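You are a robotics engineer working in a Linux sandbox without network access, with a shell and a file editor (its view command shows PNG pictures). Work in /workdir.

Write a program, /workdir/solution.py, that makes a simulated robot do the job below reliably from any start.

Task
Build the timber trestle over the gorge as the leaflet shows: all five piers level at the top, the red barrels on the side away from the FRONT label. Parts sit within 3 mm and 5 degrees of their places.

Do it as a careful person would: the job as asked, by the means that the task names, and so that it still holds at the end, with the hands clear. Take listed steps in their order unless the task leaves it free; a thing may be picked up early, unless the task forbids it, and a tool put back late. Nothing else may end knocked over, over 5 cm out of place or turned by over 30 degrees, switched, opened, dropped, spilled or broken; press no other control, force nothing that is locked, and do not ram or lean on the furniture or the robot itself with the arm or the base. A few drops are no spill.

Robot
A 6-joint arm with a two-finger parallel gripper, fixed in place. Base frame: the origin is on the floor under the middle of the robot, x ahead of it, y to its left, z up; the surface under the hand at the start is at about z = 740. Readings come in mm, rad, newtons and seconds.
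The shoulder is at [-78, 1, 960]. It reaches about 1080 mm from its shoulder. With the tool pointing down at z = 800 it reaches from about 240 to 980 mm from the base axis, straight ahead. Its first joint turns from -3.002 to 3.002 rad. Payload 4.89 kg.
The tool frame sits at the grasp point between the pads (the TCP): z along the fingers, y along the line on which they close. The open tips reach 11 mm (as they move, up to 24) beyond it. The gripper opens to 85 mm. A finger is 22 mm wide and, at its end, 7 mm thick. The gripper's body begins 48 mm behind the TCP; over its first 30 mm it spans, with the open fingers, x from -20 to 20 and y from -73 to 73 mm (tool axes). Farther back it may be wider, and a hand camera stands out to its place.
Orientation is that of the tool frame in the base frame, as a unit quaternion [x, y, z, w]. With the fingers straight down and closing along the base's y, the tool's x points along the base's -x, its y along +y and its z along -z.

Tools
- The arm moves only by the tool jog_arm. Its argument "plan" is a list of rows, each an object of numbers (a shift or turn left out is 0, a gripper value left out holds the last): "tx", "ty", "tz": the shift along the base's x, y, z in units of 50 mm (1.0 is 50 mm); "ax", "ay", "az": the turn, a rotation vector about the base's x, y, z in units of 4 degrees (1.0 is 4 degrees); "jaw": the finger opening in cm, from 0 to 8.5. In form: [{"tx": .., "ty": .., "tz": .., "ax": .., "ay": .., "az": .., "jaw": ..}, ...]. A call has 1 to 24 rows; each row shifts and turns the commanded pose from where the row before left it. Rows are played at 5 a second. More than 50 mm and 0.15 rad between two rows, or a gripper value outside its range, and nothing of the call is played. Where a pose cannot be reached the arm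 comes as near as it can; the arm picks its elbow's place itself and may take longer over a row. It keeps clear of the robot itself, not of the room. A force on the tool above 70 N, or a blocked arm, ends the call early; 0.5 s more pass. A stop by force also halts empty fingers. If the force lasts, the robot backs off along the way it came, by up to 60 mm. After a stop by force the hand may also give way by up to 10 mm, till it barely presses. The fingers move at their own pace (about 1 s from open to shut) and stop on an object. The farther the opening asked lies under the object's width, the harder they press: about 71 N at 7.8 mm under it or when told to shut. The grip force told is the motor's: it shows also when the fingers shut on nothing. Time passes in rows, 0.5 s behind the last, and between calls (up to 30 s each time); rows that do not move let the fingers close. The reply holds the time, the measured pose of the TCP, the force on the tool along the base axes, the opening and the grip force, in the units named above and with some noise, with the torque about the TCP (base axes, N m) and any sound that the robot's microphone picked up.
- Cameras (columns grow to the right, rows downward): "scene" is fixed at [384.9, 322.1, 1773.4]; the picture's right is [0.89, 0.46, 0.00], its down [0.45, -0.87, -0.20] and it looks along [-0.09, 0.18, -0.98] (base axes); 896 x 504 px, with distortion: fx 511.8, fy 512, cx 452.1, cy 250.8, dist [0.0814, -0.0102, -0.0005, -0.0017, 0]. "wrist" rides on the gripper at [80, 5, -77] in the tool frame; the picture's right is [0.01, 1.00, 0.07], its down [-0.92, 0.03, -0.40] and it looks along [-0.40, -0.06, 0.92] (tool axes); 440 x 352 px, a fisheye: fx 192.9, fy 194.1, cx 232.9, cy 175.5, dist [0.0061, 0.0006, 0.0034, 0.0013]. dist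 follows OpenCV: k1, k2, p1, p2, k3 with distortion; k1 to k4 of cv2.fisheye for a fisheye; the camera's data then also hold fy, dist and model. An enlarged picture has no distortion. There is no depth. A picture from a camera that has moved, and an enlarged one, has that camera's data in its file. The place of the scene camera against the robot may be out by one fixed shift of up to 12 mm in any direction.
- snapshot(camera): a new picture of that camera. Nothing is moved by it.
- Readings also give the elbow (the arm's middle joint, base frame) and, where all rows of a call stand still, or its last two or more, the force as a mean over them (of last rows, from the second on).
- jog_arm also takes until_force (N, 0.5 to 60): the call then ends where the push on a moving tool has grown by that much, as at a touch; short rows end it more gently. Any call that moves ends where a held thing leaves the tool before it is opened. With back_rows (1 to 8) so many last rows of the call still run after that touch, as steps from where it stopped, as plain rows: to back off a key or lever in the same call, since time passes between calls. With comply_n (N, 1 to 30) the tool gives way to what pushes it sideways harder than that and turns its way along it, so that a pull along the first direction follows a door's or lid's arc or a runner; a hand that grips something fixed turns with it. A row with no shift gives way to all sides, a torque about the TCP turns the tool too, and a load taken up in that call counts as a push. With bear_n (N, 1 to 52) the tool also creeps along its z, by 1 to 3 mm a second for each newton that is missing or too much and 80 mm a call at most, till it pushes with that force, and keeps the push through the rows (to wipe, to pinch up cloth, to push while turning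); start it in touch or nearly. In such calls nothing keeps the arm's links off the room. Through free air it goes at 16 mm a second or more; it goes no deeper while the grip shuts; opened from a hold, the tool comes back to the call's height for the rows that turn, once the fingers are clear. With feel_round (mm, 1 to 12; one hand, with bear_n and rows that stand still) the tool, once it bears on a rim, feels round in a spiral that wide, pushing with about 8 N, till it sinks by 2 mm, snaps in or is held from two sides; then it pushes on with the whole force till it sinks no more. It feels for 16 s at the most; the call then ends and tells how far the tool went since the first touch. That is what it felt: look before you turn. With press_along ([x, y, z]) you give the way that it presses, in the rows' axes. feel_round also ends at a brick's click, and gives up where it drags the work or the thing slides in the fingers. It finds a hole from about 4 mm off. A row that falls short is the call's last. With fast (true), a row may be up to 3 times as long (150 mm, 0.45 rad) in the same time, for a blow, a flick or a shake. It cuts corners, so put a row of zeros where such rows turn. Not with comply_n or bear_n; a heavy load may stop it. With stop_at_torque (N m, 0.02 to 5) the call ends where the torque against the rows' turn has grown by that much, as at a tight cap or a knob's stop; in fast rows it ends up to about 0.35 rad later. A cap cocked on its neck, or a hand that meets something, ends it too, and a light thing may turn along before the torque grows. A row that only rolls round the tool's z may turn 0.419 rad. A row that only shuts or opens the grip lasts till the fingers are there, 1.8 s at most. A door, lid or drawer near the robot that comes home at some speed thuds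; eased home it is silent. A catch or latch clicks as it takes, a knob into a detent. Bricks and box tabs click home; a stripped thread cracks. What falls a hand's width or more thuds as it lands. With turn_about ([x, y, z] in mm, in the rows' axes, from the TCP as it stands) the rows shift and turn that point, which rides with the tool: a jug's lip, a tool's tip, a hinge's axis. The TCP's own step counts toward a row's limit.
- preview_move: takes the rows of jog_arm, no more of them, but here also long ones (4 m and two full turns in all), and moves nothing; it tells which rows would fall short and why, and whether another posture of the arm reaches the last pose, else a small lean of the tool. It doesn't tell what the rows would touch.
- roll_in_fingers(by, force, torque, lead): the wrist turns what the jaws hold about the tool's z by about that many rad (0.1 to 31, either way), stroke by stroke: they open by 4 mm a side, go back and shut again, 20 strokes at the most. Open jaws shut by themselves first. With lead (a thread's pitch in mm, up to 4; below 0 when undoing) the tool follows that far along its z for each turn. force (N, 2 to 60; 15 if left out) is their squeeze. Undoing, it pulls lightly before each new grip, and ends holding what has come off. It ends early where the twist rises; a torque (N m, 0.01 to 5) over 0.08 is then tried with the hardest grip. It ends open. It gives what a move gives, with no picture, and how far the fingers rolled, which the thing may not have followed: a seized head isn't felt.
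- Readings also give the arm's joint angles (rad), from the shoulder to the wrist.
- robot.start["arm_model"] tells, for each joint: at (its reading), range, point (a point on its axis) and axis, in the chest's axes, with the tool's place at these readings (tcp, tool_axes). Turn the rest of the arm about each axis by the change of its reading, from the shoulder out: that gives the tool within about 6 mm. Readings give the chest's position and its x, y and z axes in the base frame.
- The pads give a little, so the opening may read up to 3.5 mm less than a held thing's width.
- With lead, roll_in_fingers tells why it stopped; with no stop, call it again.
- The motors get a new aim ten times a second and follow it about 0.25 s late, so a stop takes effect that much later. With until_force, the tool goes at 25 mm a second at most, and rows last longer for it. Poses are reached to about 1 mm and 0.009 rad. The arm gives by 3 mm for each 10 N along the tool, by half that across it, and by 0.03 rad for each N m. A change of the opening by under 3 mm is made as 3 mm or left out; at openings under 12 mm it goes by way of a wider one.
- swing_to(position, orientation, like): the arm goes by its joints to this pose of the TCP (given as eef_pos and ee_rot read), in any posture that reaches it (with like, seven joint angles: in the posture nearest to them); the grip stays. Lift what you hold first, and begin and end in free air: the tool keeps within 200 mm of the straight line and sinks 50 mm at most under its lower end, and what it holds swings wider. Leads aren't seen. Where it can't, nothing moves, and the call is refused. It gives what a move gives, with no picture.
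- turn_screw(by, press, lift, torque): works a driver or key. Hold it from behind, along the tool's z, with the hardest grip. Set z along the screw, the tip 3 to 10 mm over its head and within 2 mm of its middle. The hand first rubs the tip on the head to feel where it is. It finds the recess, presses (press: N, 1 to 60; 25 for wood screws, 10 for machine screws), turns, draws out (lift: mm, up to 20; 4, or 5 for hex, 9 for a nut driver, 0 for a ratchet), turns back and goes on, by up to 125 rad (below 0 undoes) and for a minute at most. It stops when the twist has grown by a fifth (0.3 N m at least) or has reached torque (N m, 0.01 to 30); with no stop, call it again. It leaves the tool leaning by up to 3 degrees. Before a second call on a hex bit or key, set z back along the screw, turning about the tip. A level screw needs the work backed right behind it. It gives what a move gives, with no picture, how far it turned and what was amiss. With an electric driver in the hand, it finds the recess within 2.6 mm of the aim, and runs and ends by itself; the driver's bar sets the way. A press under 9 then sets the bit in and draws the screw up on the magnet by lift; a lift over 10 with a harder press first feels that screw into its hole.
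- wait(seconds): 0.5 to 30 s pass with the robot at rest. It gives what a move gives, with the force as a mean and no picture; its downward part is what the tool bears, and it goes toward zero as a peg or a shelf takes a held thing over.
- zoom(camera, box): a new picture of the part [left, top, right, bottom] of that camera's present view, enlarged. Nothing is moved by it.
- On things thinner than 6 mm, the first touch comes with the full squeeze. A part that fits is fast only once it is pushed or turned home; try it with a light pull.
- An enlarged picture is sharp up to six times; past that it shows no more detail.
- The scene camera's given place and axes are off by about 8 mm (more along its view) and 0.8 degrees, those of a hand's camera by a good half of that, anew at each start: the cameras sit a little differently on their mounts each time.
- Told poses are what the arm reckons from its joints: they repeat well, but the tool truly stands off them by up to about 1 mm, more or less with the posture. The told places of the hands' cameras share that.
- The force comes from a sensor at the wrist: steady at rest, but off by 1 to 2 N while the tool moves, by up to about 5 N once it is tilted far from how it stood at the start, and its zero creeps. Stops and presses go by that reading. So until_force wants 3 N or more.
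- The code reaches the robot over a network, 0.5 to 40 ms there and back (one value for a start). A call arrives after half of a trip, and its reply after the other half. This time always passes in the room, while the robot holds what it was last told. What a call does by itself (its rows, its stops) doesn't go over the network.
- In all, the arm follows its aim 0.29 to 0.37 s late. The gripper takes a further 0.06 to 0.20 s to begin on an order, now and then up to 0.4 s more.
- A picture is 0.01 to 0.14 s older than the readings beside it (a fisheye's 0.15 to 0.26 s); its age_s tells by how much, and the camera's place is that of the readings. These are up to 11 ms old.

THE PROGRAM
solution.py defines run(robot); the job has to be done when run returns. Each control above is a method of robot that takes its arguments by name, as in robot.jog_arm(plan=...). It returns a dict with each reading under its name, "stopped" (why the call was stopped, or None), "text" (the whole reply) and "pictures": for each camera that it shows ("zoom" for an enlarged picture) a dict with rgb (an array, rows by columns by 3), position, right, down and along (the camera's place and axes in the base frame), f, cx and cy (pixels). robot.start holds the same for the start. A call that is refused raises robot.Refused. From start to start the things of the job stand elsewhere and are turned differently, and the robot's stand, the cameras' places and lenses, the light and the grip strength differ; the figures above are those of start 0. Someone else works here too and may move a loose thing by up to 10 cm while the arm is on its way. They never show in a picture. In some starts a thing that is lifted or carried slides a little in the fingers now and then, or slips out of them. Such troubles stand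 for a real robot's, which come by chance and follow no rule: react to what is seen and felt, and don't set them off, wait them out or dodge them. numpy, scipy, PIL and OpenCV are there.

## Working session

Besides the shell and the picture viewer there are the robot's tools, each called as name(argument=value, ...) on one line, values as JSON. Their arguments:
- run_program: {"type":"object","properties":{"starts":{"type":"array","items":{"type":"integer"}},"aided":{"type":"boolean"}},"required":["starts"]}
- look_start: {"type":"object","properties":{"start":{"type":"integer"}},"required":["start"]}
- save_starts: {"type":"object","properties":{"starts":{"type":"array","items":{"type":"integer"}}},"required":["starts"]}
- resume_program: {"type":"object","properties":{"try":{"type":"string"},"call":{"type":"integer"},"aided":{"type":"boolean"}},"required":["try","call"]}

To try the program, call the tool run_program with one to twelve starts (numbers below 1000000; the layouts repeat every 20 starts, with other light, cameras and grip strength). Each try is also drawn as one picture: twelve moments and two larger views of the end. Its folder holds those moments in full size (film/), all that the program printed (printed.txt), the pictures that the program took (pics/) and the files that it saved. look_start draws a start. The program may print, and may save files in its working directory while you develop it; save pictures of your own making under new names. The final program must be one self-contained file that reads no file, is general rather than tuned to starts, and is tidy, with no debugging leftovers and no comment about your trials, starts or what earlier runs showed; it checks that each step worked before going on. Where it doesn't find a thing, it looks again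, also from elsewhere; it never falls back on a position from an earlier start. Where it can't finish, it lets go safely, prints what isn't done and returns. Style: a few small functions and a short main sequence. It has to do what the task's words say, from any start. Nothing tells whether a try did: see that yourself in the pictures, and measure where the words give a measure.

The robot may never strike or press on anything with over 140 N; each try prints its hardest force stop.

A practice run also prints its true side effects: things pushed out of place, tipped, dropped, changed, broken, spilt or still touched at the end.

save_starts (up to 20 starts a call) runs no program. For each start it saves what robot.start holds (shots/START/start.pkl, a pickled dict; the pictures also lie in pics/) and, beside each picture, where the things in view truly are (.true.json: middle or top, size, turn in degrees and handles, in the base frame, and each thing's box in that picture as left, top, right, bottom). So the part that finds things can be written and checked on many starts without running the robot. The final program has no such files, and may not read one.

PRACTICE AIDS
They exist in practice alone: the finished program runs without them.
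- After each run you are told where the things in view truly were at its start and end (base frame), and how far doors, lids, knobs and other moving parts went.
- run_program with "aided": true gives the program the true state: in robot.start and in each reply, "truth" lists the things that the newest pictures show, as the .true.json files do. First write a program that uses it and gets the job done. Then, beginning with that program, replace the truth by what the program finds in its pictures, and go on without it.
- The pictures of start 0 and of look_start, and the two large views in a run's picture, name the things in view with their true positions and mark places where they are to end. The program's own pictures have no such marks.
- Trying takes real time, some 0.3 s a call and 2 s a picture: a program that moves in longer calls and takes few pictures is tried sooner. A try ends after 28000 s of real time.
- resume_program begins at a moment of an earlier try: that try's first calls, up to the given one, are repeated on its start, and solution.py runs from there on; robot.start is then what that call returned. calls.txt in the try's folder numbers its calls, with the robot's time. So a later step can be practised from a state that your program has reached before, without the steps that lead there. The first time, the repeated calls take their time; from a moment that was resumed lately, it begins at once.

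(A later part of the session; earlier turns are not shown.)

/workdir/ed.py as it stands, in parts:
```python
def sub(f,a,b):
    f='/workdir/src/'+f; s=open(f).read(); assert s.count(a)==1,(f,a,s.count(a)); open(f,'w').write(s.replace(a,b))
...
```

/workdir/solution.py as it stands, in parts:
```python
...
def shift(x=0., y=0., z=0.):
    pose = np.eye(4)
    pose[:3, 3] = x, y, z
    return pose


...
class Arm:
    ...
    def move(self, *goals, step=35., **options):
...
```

run_program(starts=[160,161,162,163,164,165,166,167,168,169])

```text
start 160: the program ran to its end; ended at 756 s after 632 calls; force stops 0; side effects: none; picture: runs/055_start160/film.png
truly, at the start (base frame, mm): shortest timber pier middle [480.0, 726.0, 770.0], turned -169.0 degrees; medium timber pier middle [-89.0, 619.0, 784.0], turned 11.0 degrees; tallest timber pier middle [-32.0, 624.0, 793.0], turned -169.0 degrees; tall timber pier middle [423.0, 721.0, 789.0], turned 11.0 degrees; short timber pier middle [-144.0, 601.0, 775.0], turned -169.0 degrees; stone abutment middle [70.0, 413.0, 768.0], turned -11.0 degrees; long stringer middle [219.0, 587.0, 754.0], turned -173.0 degrees; track deck middle [-55.0, 502.0, 755.0], turned 180.0 degrees; red water barrel middle [-67.0, 453.0, 758.0], turned -132.0 degrees; stone abutment middle [574.0, 558.0, 772.0], turned 150.0 degrees; long stringer middle [224.0, 532.0, 754.0], turned -169.0 degrees; track deck middle [254.0, 483.0, 755.0], turned 10.0 degrees; red water barrel middle [499.0, 586.0, 758.0], turned -139.0 degrees; plaster gorge middle [196.0, 669.0, 783.0], turned 11.0 degrees; trestle kit board middle [207.0, 614.0, 748.0], turned 11.0 degrees; trestle leaflet middle [236.0, 896.0, 873.0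], turned 11.0 degrees
truly, at the end (base frame, mm): shortest timber pier middle [91.0, 649.0, 825.0], turned -169.0 degrees; medium timber pier middle [142.0, 666.0, 816.0], turned 11.0 degrees; tallest timber pier middle [196.0, 670.0, 802.0], turned -169.0 degrees; tall timber pier middle [247.0, 686.0, 810.0], turned 11.0 degrees; short timber pier middle [300.0, 691.0, 819.0], turned -169.0 degrees; stone abutment middle [352.0, 701.0, 834.0], turned 11.0 degrees; long stringer middle [198.0, 655.0, 847.0], turned -169.0 degrees; track deck middle [276.0, 686.0, 855.0], turned 11.0 degrees; red water barrel middle [135.0, 703.0, 854.0], turned -132.0 degrees; stone abutment middle [39.0, 638.0, 834.0], turned -169.0 degrees; long stringer middle [193.0, 685.0, 847.0], turned -169.0 degrees; track deck middle [115.0, 654.0, 855.0], turned 12.0 degrees; red water barrel middle [239.0, 724.0, 854.0], turned -139.0 degrees
Next: the tallest pier
Next: the abutment
Next: the abutment
Next: the medium pier
Next: the tall pier
Next: the shortest pier
Next: the short pier
Next: the stringer
Next: the stringer
Next: the deck
Next: the deck
Trouble: stopped in row 3: the held thing left the tool; the commanded pose is now the measured one
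Next: the deck
Next: the barrel
Next: the barrel
The trestle is built.

start 161: the program ran to its end; ended at 831 s after 700 calls; force stops 0; side effects: none; picture: runs/055_start161/film.png
truly, at the start (base frame, mm): shortest timber pier middle [651.0, 634.0, 763.0], turned 170.0 degrees; medium timber pier middle [60.0, 748.0, 778.0], turned -10.0 degrees; tallest timber pier middle [117.0, 731.0, 787.0], turned 170.0 degrees; tall timber pier middle [593.0, 651.0, 784.0], turned -10.0 degrees; short timber pier middle [0.0, 752.0, 769.0], turned 170.0 degrees; stone abutment middle [-56.0, 845.0, 745.0], turned 164.0 degrees; long stringer middle [136.0, 490.0, 739.0], turned 169.0 degrees; track deck middle [33.0, 644.0, 748.0], turned 155.0 degrees; red water barrel middle [18.0, 571.0, 751.0], turned 105.0 degrees; stone abutment middle [613.0, 428.0, 765.0], turned -109.0 degrees; long stringer middle [325.0, 553.0, 747.0], turned -12.0 degrees; track deck middle [624.0, 541.0, 748.0], turned 18.0 degrees; red water barrel middle [604.0, 482.0, 751.0], turned 147.0 degrees
truly, at the end (base frame, mm): shortest timber pier middle [246.0, 708.0, 821.0], turned 170.0 degrees; medium timber pier middle [302.0, 704.0, 811.0], turned -10.0 degrees; tallest timber pier middle [355.0, 688.0, 797.0], turned 170.0 degrees; tall timber pier middle [410.0, 684.0, 806.0], turned -10.0 degrees; short timber pier middle [463.0, 668.0, 815.0], turned 170.0 degrees; stone abutment middle [518.0, 659.0, 830.0], turned -10.0 degrees; long stringer middle [352.0, 673.0, 844.0], turned 170.0 degrees; track deck middle [440.0, 673.0, 852.0], turned -10.0 degrees; red water barrel middle [308.0, 743.0, 850.0], turned 104.0 degrees; stone abutment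 middle [191.0, 718.0, 830.0], turned 170.0 degrees; long stringer middle [358.0, 704.0, 844.0], turned -10.0 degrees; track deck middle [270.0, 704.0, 852.0], turned -10.0 degrees; red water barrel middle [418.0, 724.0, 850.0], turned 148.0 degrees
Next: the tallest pier
Next: the abutment
Next: the abutment
Next: the abutment
Trouble: stopped in row 5: the held thing left the tool; the commanded pose is now the measured one
Next: the abutment
Trouble: it is not where it was
Next: the abutment
Next: the medium pier
Next: the tall pier
Next: the shortest pier
Next: the short pier
Next: the stringer
Next: the stringer
Next: the deck
Next: the deck
Next: the barrel
Next: the barrel
The trestle is built.

start 162: the program ran to its end; ended at 932 s after 798 calls; force stops 0; side effects: none; picture: runs/055_start162/film.png
truly, at the start (base frame, mm): shortest timber pier middle [684.0, 524.0, 768.0], turned 166.0 degrees; medium timber pier middle [118.0, 671.0, 783.0], turned -14.0 degrees; tallest timber pier middle [172.0, 651.0, 791.0], turned 166.0 degrees; tall timber pier middle [629.0, 543.0, 788.0], turned -14.0 degrees; short timber pier middle [61.0, 679.0, 774.0], turned 166.0 degrees; stone abutment middle [64.0, 470.0, 770.0], turned -169.0 degrees; long stringer middle [258.0, 425.0, 753.0], turned 174.0 degrees; track deck middle [99.0, 558.0, 754.0], turned 149.0 degrees; red water barrel middle [51.0, 515.0, 756.0], turned -97.0 degrees; stone abutment middle [607.0, 312.0, 767.0], turned 19.0 degrees; long stringer middle [355.0, 459.0, 753.0], turned 164.0 degrees; track deck middle [661.0, 423.0, 754.0], turned 156.0 degrees; red water barrel middle [712.0, 496.0, 756.0], turned 92.0 degrees; trestle kit board middle [386.0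, 539.0, 747.0], turned -14.0 degrees; plaster gorge middle [400.0, 594.0, 782.0], turned -14.0 degrees
truly, at the end (base frame, mm): shortest timber pier middle [296.0, 621.0, 824.0], turned 166.0 degrees; medium timber pier middle [350.0, 614.0, 815.0], turned -14.0 degrees; tallest timber pier middle [400.0, 595.0, 801.0], turned 166.0 degrees; tall timber pier middle [454.0, 587.0, 809.0], turned -14.0 degrees; short timber pier middle [504.0, 569.0, 818.0], turned 166.0 degrees; stone abutment middle [557.0, 556.0, 834.0], turned -14.0 degrees; long stringer middle [405.0, 609.0, 847.0], turned 166.0 degrees; track deck middle [321.0, 615.0, 854.0], turned -14.0 degrees; red water barrel middle [360.0, 651.0, 853.0], turned 155.0 degrees; stone abutment middle [244.0, 633.0, 834.0], turned 166.0 degrees; long stringer middle [397.0, 580.0, 847.0], turned 166.0 degrees; track deck middle [482.0, 575.0, 854.0], turned 166.0 degrees; red water barrel middle [464.0, 625.0, 853.0], turned 172.0 degrees
Next: the tallest pier
Next: the abutment
Trouble: stopped in row 8: the held thing left the tool; the commanded pose is now the measured one
Next: the abutment
Next: the abutment
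Next: the medium pier
Trouble: stopped in row 8: the held thing left the tool; the commanded pose is now the measured one
Next: the medium pier
Next: the tall pier
Next: the shortest pier
Next: the short pier
Next: the stringer
Next: the stringer
Next: the deck
Next: the deck
Next: the barrel
Trouble: stopped in row 24: the held thing left the tool; the commanded pose is now the measured one
Next: the barrel
Next: the barrel
The trestle is built.

start 163: the program ran to its end; ended at 725 s after 580 calls; force stops 0; side effects: none; picture: runs/055_start163/film.png
truly, at the start (base frame, mm): shortest timber pier middle [537.0, 728.0, 765.0], turned -178.0 degrees; medium timber pier middle [-63.0, 714.0, 780.0], turned 2.0 degrees; tallest timber pier middle [-4.0, 709.0, 789.0], turned -178.0 degrees; tall timber pier middle [478.0, 732.0, 786.0], turned 2.0 degrees; short timber pier middle [-122.0, 705.0, 771.0], turned -178.0 degrees; stone abutment middle [200.0, 535.0, 767.0], turned 71.0 degrees; long stringer middle [236.0, 604.0, 749.0], turned -175.0 degrees; track deck middle [-163.0, 536.0, 748.0], turned 76.0 degrees; red water barrel middle [-78.0, 546.0, 753.0], turned 125.0 degrees; stone abutment middle [416.0, 530.0, 767.0], turned 66.0 degrees; long stringer middle [242.0, 572.0, 749.0], turned -178.0 degrees; track deck middle [616.0, 679.0, 750.0], turned 57.0 degrees; red water barrel middle [500.0, 643.0, 753.0], turned -70.0 degrees
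truly, at the end (base frame, mm): shortest timber pier middle [126.0, 714.0, 822.0], turned -178.0 degrees; medium timber pier middle [182.0, 722.0, 813.0], turned 2.0 degrees; tallest timber pier middle [237.0, 718.0, 799.0], turned -178.0 degrees; tall timber pier middle [292.0, 726.0, 807.0], turned 2.0 degrees; short timber pier middle [347.0, 722.0, 816.0], turned -178.0 degrees; stone abutment middle [71.0, 712.0, 832.0], turned -178.0 degrees; long stringer middle [238.0, 702.0, 846.0], turned -178.0 degrees; track deck middle [323.0, 721.0, 853.0], turned 2.0 degrees; red water barrel middle [180.0, 762.0, 852.0], turned 126.0 degrees; stone abutment middle [402.0, 724.0, 832.0], turned 2.0 degrees; long stringer middle [236.0, 734.0, 846.0], turned 2.0 degrees; track deck middle [151.0, 715.0, 853.0], turned 2.0 degrees; red water barrel middle [291.0, 766.0, 852.0], turned -70.0 degrees
Next: the tallest pier
Next: the abutment
Next: the abutment
Next: the medium pier
Next: the tall pier
Next: the shortest pier
Next: the short pier
Next: the stringer
Next: the stringer
Next: the deck
Next: the deck
Next: the barrel
Next: the barrel
The trestle is built.

start 164: the program ran to its end; ended at 727 s after 601 calls; force stops 0; side effects: none; picture: runs/055_start164/film.png
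truly, at the start (base frame, mm): shortest timber pier middle [666.0, 599.0, 775.0], turned 173.0 degrees; medium timber pier middle [93.0, 677.0, 789.0], turned -7.0 degrees; tallest timber pier middle [149.0, 663.0, 798.0], turned 173.0 degrees; tall timber pier middle [610.0, 611.0, 795.0], turned -7.0 degrees; short timber pier middle [36.0, 677.0, 781.0], turned 173.0 degrees; stone abutment middle [44.0, 477.0, 777.0], turned -94.0 degrees; long stringer middle [458.0, 538.0, 760.0], turned 0.0 degrees; track deck middle [97.0, 559.0, 761.0], turned -27.0 degrees; red water barrel middle [46.0, 501.0, 763.0], turned -104.0 degrees; stone abutment middle [765.0, 497.0, 774.0], turned -135.0 degrees; long stringer middle [573.0, 394.0, 758.0], turned 2.0 degrees; track deck middle [769.0, 580.0, 759.0], turned 0.0 degrees; red water barrel middle [651.0, 461.0, 763.0], turned -134.0 degrees
truly, at the end (base frame, mm): shortest timber pier middle [274.0, 648.0, 830.0], turned 173.0 degrees; medium timber pier middle [327.0, 648.0, 822.0], turned -7.0 degrees; tallest timber pier middle [379.0, 635.0, 808.0], turned 173.0 degrees; tall timber pier middle [432.0, 634.0, 816.0], turned -7.0 degrees; short timber pier middle [484.0, 621.0, 825.0], turned 173.0 degrees; stone abutment middle [221.0, 655.0, 840.0], turned 173.0 degrees; long stringer middle [378.0, 619.0, 853.0], turned -7.0 degrees; track deck middle [297.0, 645.0, 860.0], turned 173.0 degrees; red water barrel middle [332.0, 686.0, 859.0], turned -105.0 degrees; stone abutment middle [537.0, 615.0, 840.0], turned -7.0 degrees; long stringer middle [382.0, 650.0, 853.0], turned -7.0 degrees; track deck middle [461.0, 624.0, 860.0], turned -7.0 degrees; red water barrel middle [437.0, 672.0, 859.0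], turned -134.0 degrees
Next: the tallest pier
Next: the abutment
Next: the abutment
Next: the medium pier
Next: the tall pier
Next: the shortest pier
Next: the short pier
Next: the stringer
Next: the stringer
Next: the deck
Next: the deck
Next: the barrel
Next: the barrel
The trestle is built.

start 165: the program ran to its end; ended at 874 s after 701 calls; force stops 0; side effects: none; picture: runs/055_start165/film.png
truly, at the start (base frame, mm): shortest timber pier middle [668.0, 482.0, 777.0], turned 172.0 degrees; medium timber pier middle [87.0, 573.0, 791.0], turned -8.0 degrees; tallest timber pier middle [143.0, 558.0, 800.0], turned 172.0 degrees; tall timber pier middle [612.0, 496.0, 797.0], turned -8.0 degrees; short timber pier middle [29.0, 575.0, 783.0], turned 172.0 degrees; stone abutment middle [-16.0, 412.0, 779.0], turned -43.0 degrees; long stringer middle [596.0, 268.0, 752.0], turned -7.0 degrees; track deck middle [82.0, 471.0, 762.0], turned 172.0 degrees; red water barrel middle [36.0, 423.0, 765.0], turned -32.0 degrees; stone abutment middle [768.0, 373.0, 770.0], turned 178.0 degrees; long stringer middle [352.0, 379.0, 761.0], turned -7.0 degrees; track deck middle [627.0, 377.0, 762.0], turned 171.0 degrees; red water barrel middle [671.0, 321.0, 765.0], turned 117.0 degrees; trestle kit board middle [369.0, 467.0, 755.0], turned -8.0 degrees; plaster gorge middle [377.0, 524.0, 790.0], turned -8.0 degrees
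truly, at the end (base frame, mm): shortest timber pier middle [270.0, 540.0, 833.0], turned 172.0 degrees; medium timber pier middle [325.0, 539.0, 824.0], turned -8.0 degrees; tallest timber pier middle [377.0, 524.0, 810.0], turned 172.0 degrees; tall timber pier middle [432.0, 523.0, 818.0], turned -8.0 degrees; short timber pier middle [484.0, 509.0, 827.0], turned 172.0 degrees; stone abutment middle [538.0, 501.0, 842.0], turned -8.0 degrees; track deck middle [461.0, 513.0, 863.0], turned 172.0 degrees; red water barrel middle [437.0, 562.0, 862.0], turned 77.0 degrees; stone abutment middle [217.0, 548.0, 842.0], turned 172.0 degrees; track deck middle [294.0, 536.0, 863.0], turned 172.0 degrees; red water barrel middle [330.0, 578.0, 862.0], turned 117.0 degrees
Next: the tallest pier
Next: the abutment
Next: the abutment
Next: the medium pier
Next: the tall pier
Next: the shortest pier
Next: the short pier
Next: the stringer
Next: the stringer
Next: the deck
Next: the deck
Next: the barrel
Trouble: stopped in row 17: the held thing left the tool; the commanded pose is now the measured one
Next: the barrel
Next: the barrel
Next: the barrel
The trestle is built.

start 166: the program ran to its end; ended at 766 s after 642 calls; force stops 0; side effects: none; picture: runs/055_start166/film.png
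truly, at the start (base frame, mm): shortest timber pier middle [392.0, 883.0, 772.0], turned -165.0 degrees; medium timber pier middle [-185.0, 736.0, 787.0], turned 15.0 degrees; tallest timber pier middle [-127.0, 744.0, 796.0], turned -165.0 degrees; tall timber pier middle [334.0, 873.0, 792.0], turned 15.0 degrees; short timber pier middle [-240.0, 714.0, 778.0], turned -165.0 degrees; stone abutment middle [-282.0, 674.0, 765.0], turned 8.0 degrees; long stringer middle [164.0, 624.0, 756.0], turned -162.0 degrees; track deck middle [-161.0, 632.0, 757.0], turned -159.0 degrees; red water barrel middle [-148.0, 584.0, 760.0], turned 106.0 degrees; stone abutment middle [417.0, 780.0, 774.0], turned 118.0 degrees; long stringer middle [185.0, 692.0, 756.0], turned -172.0 degrees; track deck middle [541.0, 755.0, 753.0], turned -62.0 degrees; red water barrel middle [467.0, 724.0, 760.0], turned 18.0 degrees
truly, at the end (base frame, mm): shortest timber pier middle [-1.0, 778.0, 829.0], turned -165.0 degrees; medium timber pier middle [50.0, 799.0, 820.0], turned 15.0 degrees; tallest timber pier middle [104.0, 806.0, 805.0], turned -165.0 degrees; tall timber pier middle [156.0, 826.0, 814.0], turned 15.0 degrees; short timber pier middle [210.0, 835.0, 823.0], turned -165.0 degrees; stone abutment middle [263.0, 849.0, 839.0], turned 15.0 degrees; long stringer middle [101.0, 822.0, 852.0], turned -165.0 degrees; track deck middle [22.0, 785.0, 860.0], turned -165.0 degrees; red water barrel middle [40.0, 837.0, 858.0], turned 107.0 degrees; stone abutment middle [-54.0, 764.0, 839.0], turned -165.0 degrees; long stringer middle [109.0, 792.0, 852.0], turned -165.0 degrees; track deck middle [187.0, 829.0, 860.0], turned -165.0 degrees; red water barrel middle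 [146.0, 865.0, 858.0], turned 13.0 degrees
Next: the tallest pier
Next: the abutment
Next: the abutment
Next: the medium pier
Next: the tall pier
Next: the shortest pier
Next: the short pier
Next: the stringer
Next: the stringer
Next: the deck
Next: the deck
Next: the barrel
Next: the barrel
Trouble: the fingers did not shut on it
Next: the barrel
The trestle is built.

start 167: the program ran to its end; ended at 740 s after 567 calls; force stops 0; side effects: none; picture: runs/055_start167/film.png
truly, at the start (base frame, mm): shortest timber pier middle [780.0, 580.0, 779.0], turned 167.0 degrees; medium timber pier middle [229.0, 711.0, 792.0], turned -13.0 degrees; tallest timber pier middle [282.0, 693.0, 801.0], turned 167.0 degrees; tall timber pier middle [727.0, 598.0, 798.0], turned -13.0 degrees; short timber pier middle [173.0, 717.0, 784.0], turned 167.0 degrees; stone abutment middle [190.0, 493.0, 778.0], turned 127.0 degrees; long stringer middle [495.0, 549.0, 764.0], turned -14.0 degrees; track deck middle [206.0, 605.0, 764.0], turned 153.0 degrees; red water barrel middle [160.0, 556.0, 767.0], turned 169.0 degrees; stone abutment middle [620.0, 440.0, 780.0], turned 65.0 degrees; long stringer middle [469.0, 504.0, 764.0], turned 174.0 degrees; track deck middle [853.0, 610.0, 764.0], turned -105.0 degrees; red water barrel middle [758.0, 406.0, 767.0], turned 161.0 degrees
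truly, at the end (base frame, mm): shortest timber pier middle [403.0, 665.0, 832.0], turned 167.0 degrees; medium timber pier middle [455.0, 661.0, 824.0], turned -13.0 degrees; tallest timber pier middle [504.0, 643.0, 810.0], turned 167.0 degrees; tall timber pier middle [556.0, 637.0, 818.0], turned -13.0 degrees; short timber pier middle [605.0, 620.0, 827.0], turned 167.0 degrees; stone abutment middle [656.0, 608.0, 842.0], turned -13.0 degrees; long stringer middle [501.0, 628.0, 854.0], turned 167.0 degrees; track deck middle [425.0, 661.0, 862.0], turned -13.0 degrees; red water barrel middle [463.0, 697.0, 860.0], turned 170.0 degrees; stone abutment middle [352.0, 677.0, 842.0], turned 167.0 degrees; long stringer middle [508.0, 657.0, 854.0], turned 167.0 degrees; track deck middle [583.0, 624.0, 862.0], turned -13.0 degrees; red water barrel middle [565.0, 673.0, 860.0], turned 160.0 degrees
Next: the tallest pier
Next: the abutment
Next: the abutment
Next: the medium pier
Next: the tall pier
Next: the shortest pier
Next: the short pier
Next: the stringer
Next: the stringer
Next: the deck
Next: the deck
Next: the barrel
Next: the barrel
The trestle is built.

start 168: the program ran to its end; ended at 750 s after 605 calls; force stops 0; side effects: none; picture: runs/055_start168/film.png
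truly, at the start (base frame, mm): shortest timber pier middle [592.0, 608.0, 773.0], turned 173.0 degrees; medium timber pier middle [11.0, 683.0, 787.0], turned -7.0 degrees; tallest timber pier middle [67.0, 670.0, 796.0], turned 173.0 degrees; tall timber pier middle [535.0, 620.0, 793.0], turned -7.0 degrees; short timber pier middle [-47.0, 683.0, 779.0], turned 173.0 degrees; stone abutment middle [58.0, 507.0, 775.0], turned -44.0 degrees; long stringer middle [270.0, 553.0, 757.0], turned 168.0 degrees; track deck middle [-94.0, 760.0, 750.0], turned 86.0 degrees; red water barrel middle [-28.0, 541.0, 761.0], turned 63.0 degrees; stone abutment middle [655.0, 449.0, 775.0], turned -52.0 degrees; long stringer middle [295.0, 485.0, 757.0], turned -18.0 degrees; track deck middle [677.0, 599.0, 758.0], turned -121.0 degrees; red water barrel middle [587.0, 488.0, 761.0], turned -177.0 degrees; plaster gorge middle [301.0, 642.0, 786.0], turned -7.0 degrees; trestle kit board middle [294.0, 585.0, 751.0], turned -7.0 degrees
truly, at the end (base frame, mm): shortest timber pier middle [194.0, 655.0, 828.0], turned 173.0 degrees; medium timber pier middle [248.0, 656.0, 820.0], turned -7.0 degrees; tallest timber pier middle [301.0, 642.0, 805.0], turned 173.0 degrees; tall timber pier middle [355.0, 642.0, 814.0], turned -7.0 degrees; short timber pier middle [407.0, 630.0, 823.0], turned 173.0 degrees; stone abutment middle [140.0, 662.0, 838.0], turned 173.0 degrees; long stringer middle [298.0, 627.0, 851.0], turned 173.0 degrees; track deck middle [383.0, 632.0, 859.0], turned -7.0 degrees; red water barrel middle [252.0, 694.0, 858.0], turned 64.0 degrees; stone abutment middle [461.0, 623.0, 838.0], turned -7.0 degrees; long stringer middle [302.0, 658.0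, 851.0], turned -7.0 degrees; track deck middle [218.0, 652.0, 859.0], turned 174.0 degrees; red water barrel middle [359.0, 681.0, 858.0], turned -176.0 degrees
Next: the tallest pier
Next: the abutment
Next: the abutment
Next: the medium pier
Next: the tall pier
Next: the shortest pier
Trouble: it is not where it was
Next: the shortest pier
Next: the short pier
Next: the stringer
Next: the stringer
Next: the deck
Next: the deck
Next: the barrel
Next: the barrel
The trestle is built.

start 169: the program ran to its end; ended at 756 s after 572 calls; force stops 0; side effects: none; picture: runs/055_start169/film.png
truly, at the start (base frame, mm): shortest timber pier middle [471.0, 613.0, 769.0], turned -175.0 degrees; medium timber pier middle [-95.0, 570.0, 782.0], turned 5.0 degrees; tallest timber pier middle [-39.0, 568.0, 791.0], turned -175.0 degrees; tall timber pier middle [414.0, 614.0, 788.0], turned 5.0 degrees; short timber pier middle [-150.0, 558.0, 774.0], turned -175.0 degrees; stone abutment middle [-138.0, 338.0, 767.0], turned -177.0 degrees; long stringer middle [195.0, 484.0, 754.0], turned 3.0 degrees; track deck middle [-81.0, 465.0, 754.0], turned -169.0 degrees; red water barrel middle [-128.0, 405.0, 757.0], turned 129.0 degrees; stone abutment middle [506.0, 398.0, 767.0], turned 135.0 degrees; long stringer middle [162.0, 392.0, 754.0], turned 4.0 degrees; track deck middle [479.0, 520.0, 754.0], turned -179.0 degrees; red water barrel middle [502.0, 467.0, 757.0], turned 1.0 degrees; plaster gorge middle [188.0, 588.0, 782.0], turned 5.0 degrees; trestle kit board middle [193.0, 533.0, 747.0], turned 5.0 degrees; trestle leaflet middle [184.0, 847.0, 872.0], turned 14.0 degrees
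truly, at the end (base frame, mm): shortest timber pier middle [84.0, 579.0, 823.0], turned -175.0 degrees; medium timber pier middle [136.0, 590.0, 814.0], turned 5.0 degrees; tallest timber pier middle [188.0, 589.0, 800.0], turned -175.0 degrees; tall timber pier middle [240.0, 599.0, 808.0], turned 5.0 degrees; short timber pier middle [292.0, 598.0, 817.0], turned -175.0 degrees; stone abutment middle [344.0, 602.0, 832.0], turned 5.0 degrees; long stringer middle [190.0, 574.0, 845.0], turned -175.0 degrees; track deck middle [108.0, 582.0, 852.0], turned -175.0 degrees; red water barrel middle [133.0, 628.0, 851.0], turned 134.0 degrees; stone abutment middle [32.0, 575.0, 832.0], turned -175.0 degrees; long stringer middle [187.0, 604.0, 845.0], turned 5.0 degrees; track deck middle [269.0, 597.0, 852.0], turned -175.0 degrees; red water barrel middle [237.0, 637.0, 851.0], turned 1.0 degrees
Next: the tallest pier
Next: the abutment
Next: the abutment
Next: the medium pier
Next: the tall pier
Next: the shortest pier
Next: the short pier
Next: the stringer
Next: the stringer
Next: the deck
Next: the deck
Next: the barrel
Next: the barrel
The trestle is built.
```

```bash
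cd /workdir && grep -n "stop" src/7_work.py && cat build.sh && cat chk.py && ls runs | tail -15
```

```text
207:        stop = arm.move(shift(z=-3) @ tool, step=2., until_force=9)
208:        print('  down: off', (arm.tool - tool)[:3, 3].round(1), turn_of(arm.tool @ inv(tool)).round(1), arm.reading['force'], str(stop)[15:30])  #DEV
220:    stops = (stop for stop in room.stops(part.kind) if tilt_of(stop.pose @ grasp.pose @ DOWN) < 66
221:             and jaw_room(room, stop.pose @ grasp.pose, grasp))
222:    set_down(arm, site, part, grasp, next(stops, origin))
228:    x, y, _ = apply(inv(site.kit), next(room.stops(part.kind), part).middle)
#!/bin/bash
cd /workdir
if [ "$1" = final ]; then cat src/[1-9]*.py | grep -v '#DEV' > solution.py; else cat src/[0-9]*.py > solution.py; fi
python3 -c "import ast;ast.parse(open('solution.py').read())" && wc -l solution.py
# reads "start N" + "truly, at the end" lines from stdin and measures each part against its place
import sys,re,numpy as np
for line in sys.stdin:
    if ':' not in line: continue
    name,rest=line.split(':',1)
    v=np.array([float(x) for x in re.findall(r'-?\d+\.?\d*',rest)]).reshape(-1,4)
    P=v[:,:3]; ab=P[[5,9]]; d=P[4]-P[0]; u=ab[0]-ab[1]; u=u*np.sign(u@d); s=np.linalg.norm(u)/336; u/=np.linalg.norm(u)
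    R=np.array([u,[-u[1],u[0],0],[0,0,1]]); o=ab.mean(0)-[0,0,90.25*s]; L=(P-o)@R.T; yaw=np.degrees(np.arctan2(u[1],u[0]))
    N=[(-112,0,80.3),(-56,6.97,70.85),(0,0,56.3),(56,6.13,64.85),(112,0,74.3)]
    N=np.array(N+[(168*np.sign(L[5,0]),0,90.25),(0,16*np.sign(L[6,1]),104),(87.2*np.sign(L[7,0]),0,111.65),(56*np.sign(L[8,0]),47,110.6),(-168*np.sign(L[5,0]),0,90.25),(0,-16*np.sign(L[6,1]),104),(-87.2*np.sign(L[7,0]),0,111.65),(-56*np.sign(L[8,0]),47,110.6)])*s
    e=np.linalg.norm(L-N,axis=1); a=(v[:,3]-yaw+90)%180-90; a[[8,12]]=0
    for k in (1,3): a[k]=(v[k,3]-yaw+180)%360-180
    for k in (5,9): a[k]=(v[k,3]-yaw+180*(L[k,0]<0)+180)%360-180
    print(name,'scale %.3f worst %.1f mm (#%d) %.1f deg'%(s,e.max(),e.argmax(),abs(a).max()))
054_start137
054_start138
054_start139
054_start146
054_start147
055_start160
055_start161
055_start162
055_start163
055_start164
055_start165
055_start166
055_start167
055_start168
055_start169
```

```bash
cd /workdir && sed -n 1,420p src/7_work.py
```

```text
# ---------------------------------------------------------------- handling

IN_PLACE = (2.2, 3.5)    # mm, degrees
LANE_Y = -135


def crossing(room, opening, start, goal, load):
    """Poses above start and goal, as low as may be, with a free way between them."""
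    for height in np.arange(0, 420, 10) + min(start[2, 3], goal[2, 3]):
        ends = [within_reach(shift(z=max(height - pose[2, 3], 0)) @ pose) for pose in (start, goal)]
        if all(room.hand_gap(pose, opening, 12, load) > 12 for pose in path(*ends, step=20.)):
            break
    return ends


def travel(arm, room, goal, load=NO_LOAD):
    """Goes up, across and down to the goal. A load goes along the front of the gorge, not over what is built."""
    kit, poses, stages = room.site.kit, [arm.aim], [goal]
    (x0, y0, z0), (x1, y1, z1) = apply(inv(kit), [arm.aim[:3, 3], goal[:3, 3]])
    if len(load) and abs(x1 - x0) > 45:
        stages = [shift(*kit[:3, :3] @ (0, min(LANE_Y - y, 0), min(z0 - z, 0))) @ pose
                  for pose, y, z in ((arm.aim, y0, z0), (goal, y1, z1))] + stages
    for stage in stages:
        poses += crossing(room, arm.opening, poses[-1], stage, load)
    if len(load): dev_drop(arm, room.site, poses)  #DEV
    arm.go(*poses, goal, step=25. if len(load) else 35.)


def go_beside(arm, room, tool, aside, up, load=NO_LOAD):
    """Goes to a free place above a tool pose and along its closing line, counted towards the front."""
    side = np.sign((apply(room.site.kit, (0, -300, 0)) - tool[:3, 3]) @ tool[:3, 1] + .01)
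    pose = within_reach(shift(z=up) @ tool @ shift(y=aside * side))
    travel(arm, room, within_reach(shift(z=max(15 - room.hand_gap(pose, arm.opening, 12, load), 0)) @ pose), load)


def measure_base(arm, site, base, near, spread, leans=(0,)):
    """The present pose of the gorge or a pier, from pictures of some of its points."""
    views = arm.look(base.points[near], span=1., margin=.03)
    matches = [site.measure(base, views, spread, base.pose, base.pose @ turn(y=lean)) for lean in leans]
    seen = max(matches, key=lambda match: match.score - .02 * tilt_of(match.pose))
    note('gorge', views, site, base.pose, seen, 'n%d score %.2f off %s %s' % (len(views), seen.score, (apply(seen.pose @ inv(base.pose), base.points[near].mean(0)) - base.points[near].mean(0)).round(1), turn_of(inv(base.pose) @ seen.pose).round(2)))  #DEV
    if seen.score < seen.kind.least:
        raise Trouble(f'the {base.kind.name} is not where it was')
    return seen.pose


def track_gorge(arm, site, place):
    """Measures the gorge around a place, and gives the place's pose."""
    near = norm((site.gorge.points - place.middle)[:, :2], axis=1) < place.kind.solid.radius + 60
    site.follow_gorge(measure_base(arm, site, site.gorge, near, (2, 2, .5, .01, .01, .5)))
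    return place.pose


def track_pin(arm, site, place):
    """The pose of a barrel on its pin. The pier can lean along the bridge; the place stays that on the upright pier."""
    below, offset = site.carriers[place]
    near = norm(site.built[below].points - place.middle, axis=1) < 22
    pose = measure_base(arm, site, site.built[below], near, (1, 1, .3, .2, .7, .3), range(-6, 7, 3)) @ offset
    place.pose = place.pose @ shift(0, *(inv(place.pose) @ pose)[1:3, 3])
    return pose


def inspect(arm, site, part, tool):
    """Measures a part from two places above a tool pose; a long one from two above each end."""
    room, views, tool = Room(site), [], upright(tool)
    along = apply(inv(tool), part.points)[:, 0]
    near, far = tool @ shift(max(along.max() - 100, 0)), tool @ shift(along.min() - 30)
    for end, aside, up in ((far, -45, 60), (far, 50, 70), (near, 55, 75), (near, -40, 55))[2 * (np.ptp(along) < 250):]:
        go_beside(arm, room, end, aside, up)
        views += arm.look(part.points[abs(apply(inv(end), part.points)[:, 0] - 60) < 150])
    seen = site.among_mimics(part, site.measure(part, views, (3, 3, 2, 2, 2, 3)), views, (1.5, 1, .6, .4, .3, .3))
    seen = site.at_rest(part, seen, views)
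    note('inspect', views, site, part.pose, seen, 'n%d score %.2f moved %s' % (len(views), seen.score, seen.miss(part).round(1)))  #DEV
    if not site.convinces(seen) or seen.colour_share(views, site.bodies(part)) < .35:
        site.loose.remove(part)
        site.doubted.append(seen)
        raise Trouble('it is not where it was')
    part.pose, part.kind.tint = seen.pose, np.median(seen.tints(views, site.bodies(part)), 0)


def vantage_points(arm, room, part):
    """For each of four sides of a part, the free tool pose from which the camera sees most of it."""
    spots, screens = part.flesh[:80], room.site.bodies(part)
    length = max(part.pose[:3, :3].T * np.ptp(part.kind.solid.corners, axis=0)[:, None] * (1, 1, 0), key=norm)
    hands = [turn(z=yaw_of(room.site.kit) + yaw) @ turn(y=lean) @ DOWN for yaw in (90, 45, 135, 0, 180) for lean in (0, 25, -25)]
    for side in np.arctan2(length[1], length[0]) + np.radians((45, 120, 225, 300)):
        eyes = [part.middle + along * length + (90 * np.cos(side), 90 * np.sin(side), z)
                for z in (125, 160, 195) for along in (0, -.3, .3)]
        tools = [shift(*eye - (hand @ arm.mount)[:3, 3]) @ hand for eye, hand in product(eyes, hands)]
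        tools = [tool for tool in tools if min(posture(tool)[2:]) > 8 and room.hand_gap(tool, arm.opening, 12) > 15]
        shares = [arm.would_see(tool, spots, screens).mean() for tool in tools]
        if max(shares, default=0) > .15:
            yield tools[np.argmax(np.array(shares) > .9 * max(shares))]


def tell_sides(arm, site, part):
    """Looks at a part from all around to tell which way up it lies."""
    room, views = Room(site), []
    arm.jaws(0)
    for tool in vantage_points(arm, room, part):
        travel(arm, room, tool)
        views += arm.look(part.points[arm.would_see(tool, part.points, site.bodies(part))], span=.7)
    before = part.pose  #DEV
    part.pose = site.right_way_up(part, views).pose
    note('sides', views, site, before, part, '-> %.0f' % tilt_of(part.pose))  #DEV


def size_up(arm, site, part, place):
    """Looks at a part closely, and gives the plan for it."""
    room = Room(site, part)
    if part.kind.flips and not site.surely_upright(part):
        tell_sides(arm, site, part)
    for _ in range(3):
        move = plan(room, part, place)
        if not move.grasp:
            inspect(arm, site, part, station(site.kit, *apply(inv(site.kit), part.middle), 90, 0))
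            if (move := plan(room, part, place)).grasp is None:
                raise Trouble('the hand cannot get at it')
        part.pose, tool = move.start.pose, move.start.pose @ move.grasp.pose
        print('  plan: width %.1f cost %.1f at %s lean %.0f -> %.0f, to place %s' % (move.grasp.width, move.grasp.cost, apply(move.grasp.pose, (0, 0, tip_reach(move.grasp.width))).round(), tilt_of(tool @ DOWN), tilt_of(move.seat.pose @ move.grasp.pose @ DOWN), move.seat.miss(place).round()))  #DEV
        arm.jaws(move.grasp.width + jaw_room(room, tool, move.grasp))
        with site.trying(tool):
            inspect(arm, site, part, tool)
        if (part.miss(move.start) < (2.5, 4)).all():
            return move
    raise Trouble('it could not be measured')


def pick_up(arm, site, part, grasp):
    tool = part.pose @ grasp.pose
    with site.trying(tool):
        travel(arm, Room(site), tool @ shift(z=-34))
        arm.home_in(tool @ shift(z=-28))
        if arm.move(tool, step=5., until_force=12) and norm((arm.tool - tool)[:3, 3]) > 2.5:
            raise Trouble('the fingers met something')
        arm.grip(grasp.width, part.kind.force)
        print('  width %.1f of %.1f, force %.0f' % (arm.opening, grasp.width, arm.reading['finger_force']))  #DEV
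        if not arm.holds(grasp.width):
            raise Trouble('the fingers did not shut on it')
    off = inv(tool) @ arm.tool
    grasp.pose = grasp.pose @ shift(off[0, 3], 0, off[2, 3]) @ turn(y=turn_of(off)[1])


def slid_part(site, part, grasp, views):
    """The best match of a held part among the ways it can slide between the pads; short and downward ones are likelier."""
    tips = part.pose @ grasp.pose @ shift(z=tip_reach(grasp.width) - 7)

    def likelihood(match):
        x, y, z = (match.pose @ inv(part.pose) @ tips - tips)[:3, 3]
        return match.score - .02 * np.log1p(match.miss(part).sum() / 2) - .012 * max(norm([x, y, max(z, 0)]) - 2, 0)

    def best(bases, slides, spread, blurs):
        return max((site.match(part, views, spread, blurs, tips, tips @ shift(x, 0, z) @ turn(y=angle) @ inv(tips) @ base.pose)
                    for base, (x, z, angle) in product(bases, slides)), key=likelihood)

    drops = np.arange(-4, max(.85 * grasp.bite(part.kind), 9), 4)
    rough = best([part], grid((-6, 0, 6), drops, (-16, -8, 0, 8, 16)), (3, .2, 2, .2, 4, .2), (2, 1.2, .7, .4))
    return best([part, rough], grid((-1.5, 0, 1.5), (-1.5, 0, 1.5), (-1, 0, 1)), (1.5, .4, 1.5, .5, 1, .4), (.8, .5, .3, .3))


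def measure_grasp(arm, site, part, grasp):
    """Sees how the part sits in the fingers."""
    part.pose = arm.tool @ inv(grasp.pose)
    views = arm.look(apply(arm.tool, grasp.load(part.kind)), span=.55, margin=.06)
    t = time.process_time()  #DEV
    seen = slid_part(site, part, grasp, views)
    note('held', views, site, arm.tool @ inv(grasp.pose), seen, 'n%d %.0fs score %.2f slid %s %s' % (len(views), time.process_time() - t, seen.score, (inv(arm.tool) @ seen.pose - inv(grasp.pose))[:3, 3].round(1), turn_of(inv(arm.tool) @ seen.pose @ grasp.pose).round(1)))  #DEV
    if seen.score < .35:
        raise Trouble('it has slid off the pads')
    part.pose, grasp.pose = seen.pose, inv(seen.pose) @ arm.tool


def let_go(arm, room, grasp):
    """Takes the pressure off, eases the grip so that no pad takes the part along, opens, and rises."""
    arm.go(arm.tool)
    arm.jaws(grasp.width + 1.5)
    arm.jaws(grasp.width + max(jaw_room(room, arm.tool, grasp), 5))
    arm.go(arm.aim @ shift(z=-30), step=10.)


def withdraw(arm, site):
    """Lowers what is still held until it rests on something, opens a little and backs out."""
    if arm.loaded:
        arm.move(shift(z=site.kit[2, 3] + 12 - arm.aim[2, 3]) @ arm.aim, step=5., until_force=6)
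    arm.jaws(arm.opening + (16 if arm.loaded else 8))
    arm.move(within_reach(arm.aim @ shift(z=-30)), step=10.)


def set_down(arm, site, part, grasp, seat):
    """Carries the held part to a seat, lowers it until it sits there, and lets go."""
    room, depth, in_bridge = Room(site, part), part.kind.depth, seat in site.places
    for aside, *nudge in ((27, 0, 0), (38, 0, 0), (32, 1.6, 0), (27, -1.6, 0), (38, 0, 1.2), (32, 0, -1.2)):
        arm.go(shift(z=30) @ arm.aim, step=10.)
        go_beside(arm, room, seat.pose @ grasp.pose, aside, depth + 16, grasp.load(part.kind))
        if grasp.square:
            measure_grasp(arm, site, part, grasp)
        goal = (track_pin if seat in site.carriers else track_gorge)(arm, site, seat) if in_bridge else seat.pose
        hand = seat.pose @ grasp.pose
        if in_bridge and min(*posture(hand)[2:], room.hand_gap(hand, grasp.width, 0) - 2) < -4:
            raise Trouble('it has slid so that the hand cannot seat it')
        tool = shift(*np.dot(nudge, [np.cross(hand[:3, 1], Z), hand[:3, 1]])) @ goal @ grasp.pose
        travel(arm, room, shift(z=depth + 16) @ tool, grasp.load(part.kind))
        arm.home_in(shift(z=depth + 5) @ tool)
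        print('  hover: off', (arm.tool - tool)[:2, 3].round(1), end='')  #DEV
        stop = arm.move(shift(z=-3) @ tool, step=2., until_force=9)
        print('  down: off', (arm.tool - tool)[:3, 3].round(1), turn_of(arm.tool @ inv(tool)).round(1), arm.reading['force'], str(stop)[15:30])  #DEV
        if not arm.holds(grasp.width):
            raise Trouble('it slipped out of the fingers')
        if arm.tool[2, 3] < tool[2, 3] + 3.6 or not in_bridge:
            part.pose = goal
            return let_go(arm, room, grasp)
    raise Trouble('it does not go into its seat')


def put_aside(arm, site, part, grasp, origin):
    """Puts the held part down on a free spot, or else where it came from."""
    room = Room(site, part)
    stops = (stop for stop in room.stops(part.kind) if tilt_of(stop.pose @ grasp.pose @ DOWN) < 66
             and jaw_room(room, stop.pose @ grasp.pose, grasp))
    set_down(arm, site, part, grasp, next(stops, origin))


def empty_hand(arm, site, part, grasp):
    """A small part that has left the pads may lie higher up on the fingers, so they open low over a free spot."""
    room = Room(site, part)
    x, y, _ = apply(inv(site.kit), next(room.stops(part.kind), part).middle)
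    travel(arm, room, station(site.kit, x, y, 55, 90, 0))
    arm.move(shift(z=-28) @ arm.aim, step=5., until_force=6)
    arm.jaws(grasp.width + 3)


def bring(arm, site, part, grasp, seat):
    """Moves a part to a seat. One that is down in it already, but askew, is only pushed straight."""
    origin = replace(part)
    pick_up(arm, site, part, grasp)
    if (part.miss(seat) < (11, 9)).all() and abs(part.middle - seat.middle)[2] < 1.5:
        arm.move(seat.pose @ grasp.pose, step=1., until_force=9)
        part.pose = arm.tool @ inv(grasp.pose)
        return let_go(arm, Room(site, part), grasp)
    try:
        set_down(arm, site, part, grasp, seat)
    except Trouble:
        print('  !! at %s' % (apply(inv(site.kit), arm.tool[:3, 3]).round()), arm.opening, arm.reading['finger_force'], arm.reading.get('sound'))  #DEV
        if arm.loaded:
            site.failures.append(seat.pose @ grasp.pose)
            put_aside(arm, site, part, grasp, origin)
        raise
    finally:
        site.left_at = apply(arm.tool @ inv(grasp.pose), part.kind.solid.middle)
        if not arm.loaded and arm.opening < grasp.width and part.kind.solid.radius < 15:
            empty_hand(arm, site, part, grasp)


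def advance(arm, site, part, place):
    """Brings a part to a place or a step nearer, and sees where it is then."""
    move = size_up(arm, site, part, place)
    if (part.miss(move.seat) > IN_PLACE).any():
        bring(arm, site, part, move.grasp, move.seat)
        part.pose = move.rest.pose @ inv(move.seat.pose) @ part.pose
        inspect(arm, site, part, move.seat.pose @ move.grasp.pose)
    if move.seat is place and place not in site.carriers:
        track_gorge(arm, site, place)
    print('  miss', part.miss(place).round(1))  #DEV
    if (part.miss(place) < IN_PLACE).all():
        site.loose.remove(part)
        site.built[place] = part


def part_for(site, place):
    """The loose part for a place: one that lies free, if possible on the gorge already, and is easy to take."""
    def rank(part):
        room, away = Room(site, part), (abs(apply(inv(site.gorge.pose), part.middle)[:2]) > (200, 65)).any()
        return room.covers(part), away, easiest(room, part, place, square=True).effort, part.miss(place)[0]

    parts = [part for part in site.loose if part.kind is place.kind]
    if not parts:
        raise Trouble('it was not found')
    return min(parts, key=rank)


def fill(arm, site, place):
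    """Advances a part for this place, after putting aside what is in the way."""
    part = part_for(site, place)
    if other := part.miss(place)[0] > 8 and hindrance(site, part):
        print('  hindered by', other.kind.name)  #DEV
        site.loosen(other)
        advance(arm, site, other, replace(next(own for own in site.places if own.kind is other.kind)))
    advance(arm, site, part, place)
```

```bash
cd /workdir && cat src/8_main.py; ls runs/055_start165; cat runs/055_start165/printed.txt
```

```text
# ---------------------------------------------------------------- taking stock

def tumbles(kind):
    """Poses on z = 0 that tip a part in all clearly different ways."""
    corners, kept = kind.solid.corners - kind.solid.middle, []
    for rest in (*kind.rests, *(turn(*tip) for tip in sorted(grid(*[range(-180, 180, 6)] * 2), key=norm))):
        heights = np.array([apply(rest @ twin, corners)[:, 2] for twin in kind.twins])
        if not kept or abs(heights[:, None] - kept).max(2).min() > min(18, kind.solid.radius / 2):
            kept.append(heights[0])
            yield kind.lying(rest)


def tumbled_parts(site, kind, stations, spot):
    """Parts of this kind that might lie in any way on top of other things near a spot in the kit's frame."""
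    def best(parts, slack, count):
        gaps = ((part, room.gaps(part.points, 1)) for part in by_score(parts))
        return islice((part for part, gap in gaps
                       if gap.min() < slack and np.median(gap) > -slack and part.colour_share(views) > .35), count)

    room, views, reach = Room(site), sum(stations, []), 140 + kind.solid.radius
    edges = EdgeMap(stations, site.kit, spot[:2] - reach, np.minimum(spot[:2] + reach, (np.inf, 130)), 2.5,
                    lambda view: view.unexplained(site.bodies()) * kind.near_colour(view))
    rests = [shift(z=level) @ rest for rest, level in product(tumbles(kind), range(0, 115, 16))]
    found = [Part(kind, pose, score) for rest in rests if apply(rest, kind.solid.corners)[:, 2].max() < 170
             for score, pose in edges.search(kind.solid, rest, (0, 360), 3)]
    rough = [site.match(part, views, (5, 5, 8, 12, 12, 6), (4, 3, 2, 1.2)) for part in best(found, 14, 30)]
    LOG.append((found, rough))  #DEV
    return list(best([site.match(part, views) for part in best(rough, 8, 8)], 4, 3))


def look_closer(arm, site, spot):
    """Pictures from four stations around a spot in the kit's frame."""
    stations, area = [], spot * (1, 1, 0) + grid(range(-160, 161, 20), range(-160, 161, 20), (0, 60))
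    for x, y, lean in ((-80, -10, 0), (-70, 130, -15), (80, 120, -15), (70, 0, 0)):
        arm.go(station(site.kit, spot[0] + x, min(spot[1] + y, 90), 260, 90, lean))
        stations.append(arm.look(apply(site.kit, area), span=.7, margin=.05))
    return stations


def refind_gorge(arm, site, views):
    seen = site.measure(site.gorge, views, (4, 4, .3, .01, .01, 1))
    print('  gorge in survey %.2f' % seen.score, seen.miss(site.gorge).round(1))  #DEV
    if seen.score < seen.kind.least:
        pose, _, score = measure_gorge(arm, site.gorge.pose)
        seen = Part(seen.kind, pose, score)
    if seen.score < seen.kind.least:
        raise Trouble('the gorge was not found')
    site.follow_gorge(seen.pose)


def take_stock(arm, site):
    """Looks over the whole table for the gorge and all parts."""
    arm.move(within_reach(shift(z=max(site.kit[2, 3] + 250 - arm.aim[2, 3], 0)) @ arm.aim))
    stations = survey(arm, site.kit, site.surveys)
    site.surveys += 1
    note('survey', sum(stations, []), site, None, None, '', sizes=[len(s) for s in stations])  #DEV
    refind_gorge(arm, site, sum(stations, []))
    site.check_built(sum(stations, []))
    likely, close, found = site.recall(sum(stations, [])), [], []
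    if site.missing() and site.left_at is not None:
        spot = apply(inv(site.kit), site.left_at)
        close = look_closer(arm, site, spot)
        note('close', sum(close, []), site, None, None, str(spot.round()), sizes=[len(s) for s in close], spot=spot)  #DEV
    for kind in sorted(site.missing(), key=lambda kind: -len(kind.solid.edges)):
        tumbled = tumbled_parts(site, kind, close, spot) if close else []
        found += site.lying_parts(kind, stations) + tumbled
        site.accept([part for part in likely + found if part.kind is kind], sum(stations + close, []))
    site.accept(found, sum(stations + close, []), margin=-.07, colour=.75)
    site.laid_out = site.laid_out or list(map(replace, site.loose))
    if OPT.get('sides'): site.laid_out = []  #DEV
    print('missing', [k.name for k in site.missing()], [(p.kind.name, apply(inv(site.kit), p.middle).round().tolist(), round(tilt_of(p.pose)), round(float(p.score), 2)) for p in site.loose if p not in likely])  #DEV


# ---------------------------------------------------------------- the job

TRIES_PER_PLACE = 12


def attempt(step, arm, site, *more):
    """Whether a step worked out. If not, the hand gets clear."""
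    try:
        step(arm, site, *more)
        return True
    except Trouble as trouble:
        print(f'Trouble: {trouble}')
        TROUBLES.append('%s: %s @%d' % (more[0].kind.name if more else 'stock', str(trouble)[:45], arm.calls))  #DEV
        withdraw(arm, site)
        return False


def build(arm, site):
    """Fills the places in the leaflet's order. Takes stock first, after any trouble and at the end."""
    tries, all_known = Counter(), False
    while all_known or any(attempt(take_stock, arm, site) for _ in range(3)):
        empty = site.empty()
        if not empty:
            return
        tries[empty[0]] += 1
        if tries[empty[0]] > OPT.get('tries', 99): raise Trouble('gave up')  #DEV
        if tries[empty[0]] > TRIES_PER_PLACE:
            raise Trouble(f'the {empty[0].kind.name} could not be placed')
        print(f'Next: the {empty[0].kind.name}')
        print('  call', arm.calls, 't %.0f' % (time.time() - T0)); STEP[:] = [site.places.index(empty[0])]  #DEV
        all_known = attempt(fill, arm, site, empty[0]) and bool(site.empty())
    raise Trouble('the table could not be looked over')


def run(robot):
    arm, site = Arm(robot), None
    dev_start(robot)  #DEV
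    try:
        site = Site(*find_kit(arm))
        build(arm, site)
        print('The trestle is built.')
    except Trouble as trouble:
        undone = [place.kind.name for place in site.empty()] if site else ['all parts']
        print(f'Stopped, as {trouble}. Not placed: {", ".join(undone) or "nothing"}.')
    arm.move(within_reach(shift(z=150) @ arm.aim))
    print(' ' * 2500, 'BUILT', len(site.built), TROUBLES, 't %.0f' % (time.time() - T0))  #DEV
calls.txt
film
film.png
pics
printed.txt
solution.py
Next: the tallest pier
Next: the abutment
Next: the abutment
Next: the medium pier
Next: the tall pier
Next: the shortest pier
Next: the short pier
Next: the stringer
Next: the stringer
Next: the deck
Next: the deck
Next: the barrel
Trouble: stopped in row 17: the held thing left the tool; the commanded pose is now the measured one
Next: the barrel
Next: the barrel
Next: the barrel
The trestle is built.
```

```bash
cd /workdir && python3 - <<'E'
from ed import *
sub('7_work.py',"        stop = arm.move(shift(z=-3) @ tool","        arm.move(shift(z=-3) @ tool")
sub('7_work.py',", arm.reading['force'], str(stop)[15:30])  #DEV",", arm.reading['force'])  #DEV")
E
./build.sh final; diff solution.py runs/055_start165/solution.py; python3 -m pyflakes solution.py 2>&1 | head; grep -n "DEV\|open(\|time\.\|pickle\|truth" solution.py; sed -n 1,40p solution.py
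```

```text
1711 solution.py
1522c1522
<         arm.move(shift(z=-3) @ tool, step=2., until_force=9)
---
>         stop = arm.move(shift(z=-3) @ tool, step=2., until_force=9)
python3.13: No module named pyflakes
"""Builds the timber trestle over the gorge.

Every part is found by fitting its shape to the edges in hand-camera pictures. It is measured
again in the fingers, set down under a force limit and checked in its place.
Lengths are in mm; poses are 4x4 matrices. The kit's frame lies on the board under the middle of
the gorge, with x along the bridge and y away from the FRONT label.
"""
from collections import Counter
from contextlib import contextmanager
from copy import copy
from dataclasses import dataclass, replace
from functools import cached_property, lru_cache
from itertools import islice, product

import cv2
import numpy as np
from numpy.linalg import inv, norm
from scipy.optimize import linprog
from scipy.spatial import ConvexHull
from scipy.spatial.transform import Rotation


# ---------------------------------------------------------------- poses

def shift(x=0., y=0., z=0.):
    pose = np.eye(4)
    pose[:3, 3] = x, y, z
    return pose


def turn(x=0., y=0., z=0.):
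    """The turn by a rotation vector in degrees."""
    pose = np.eye(4)
    pose[:3, :3] = cv2.Rodrigues(np.radians([x, y, z]))[0]
    return pose


def turn_of(pose):
    return Rotation.from_matrix(pose[:3, :3]).as_rotvec(degrees=True)
```

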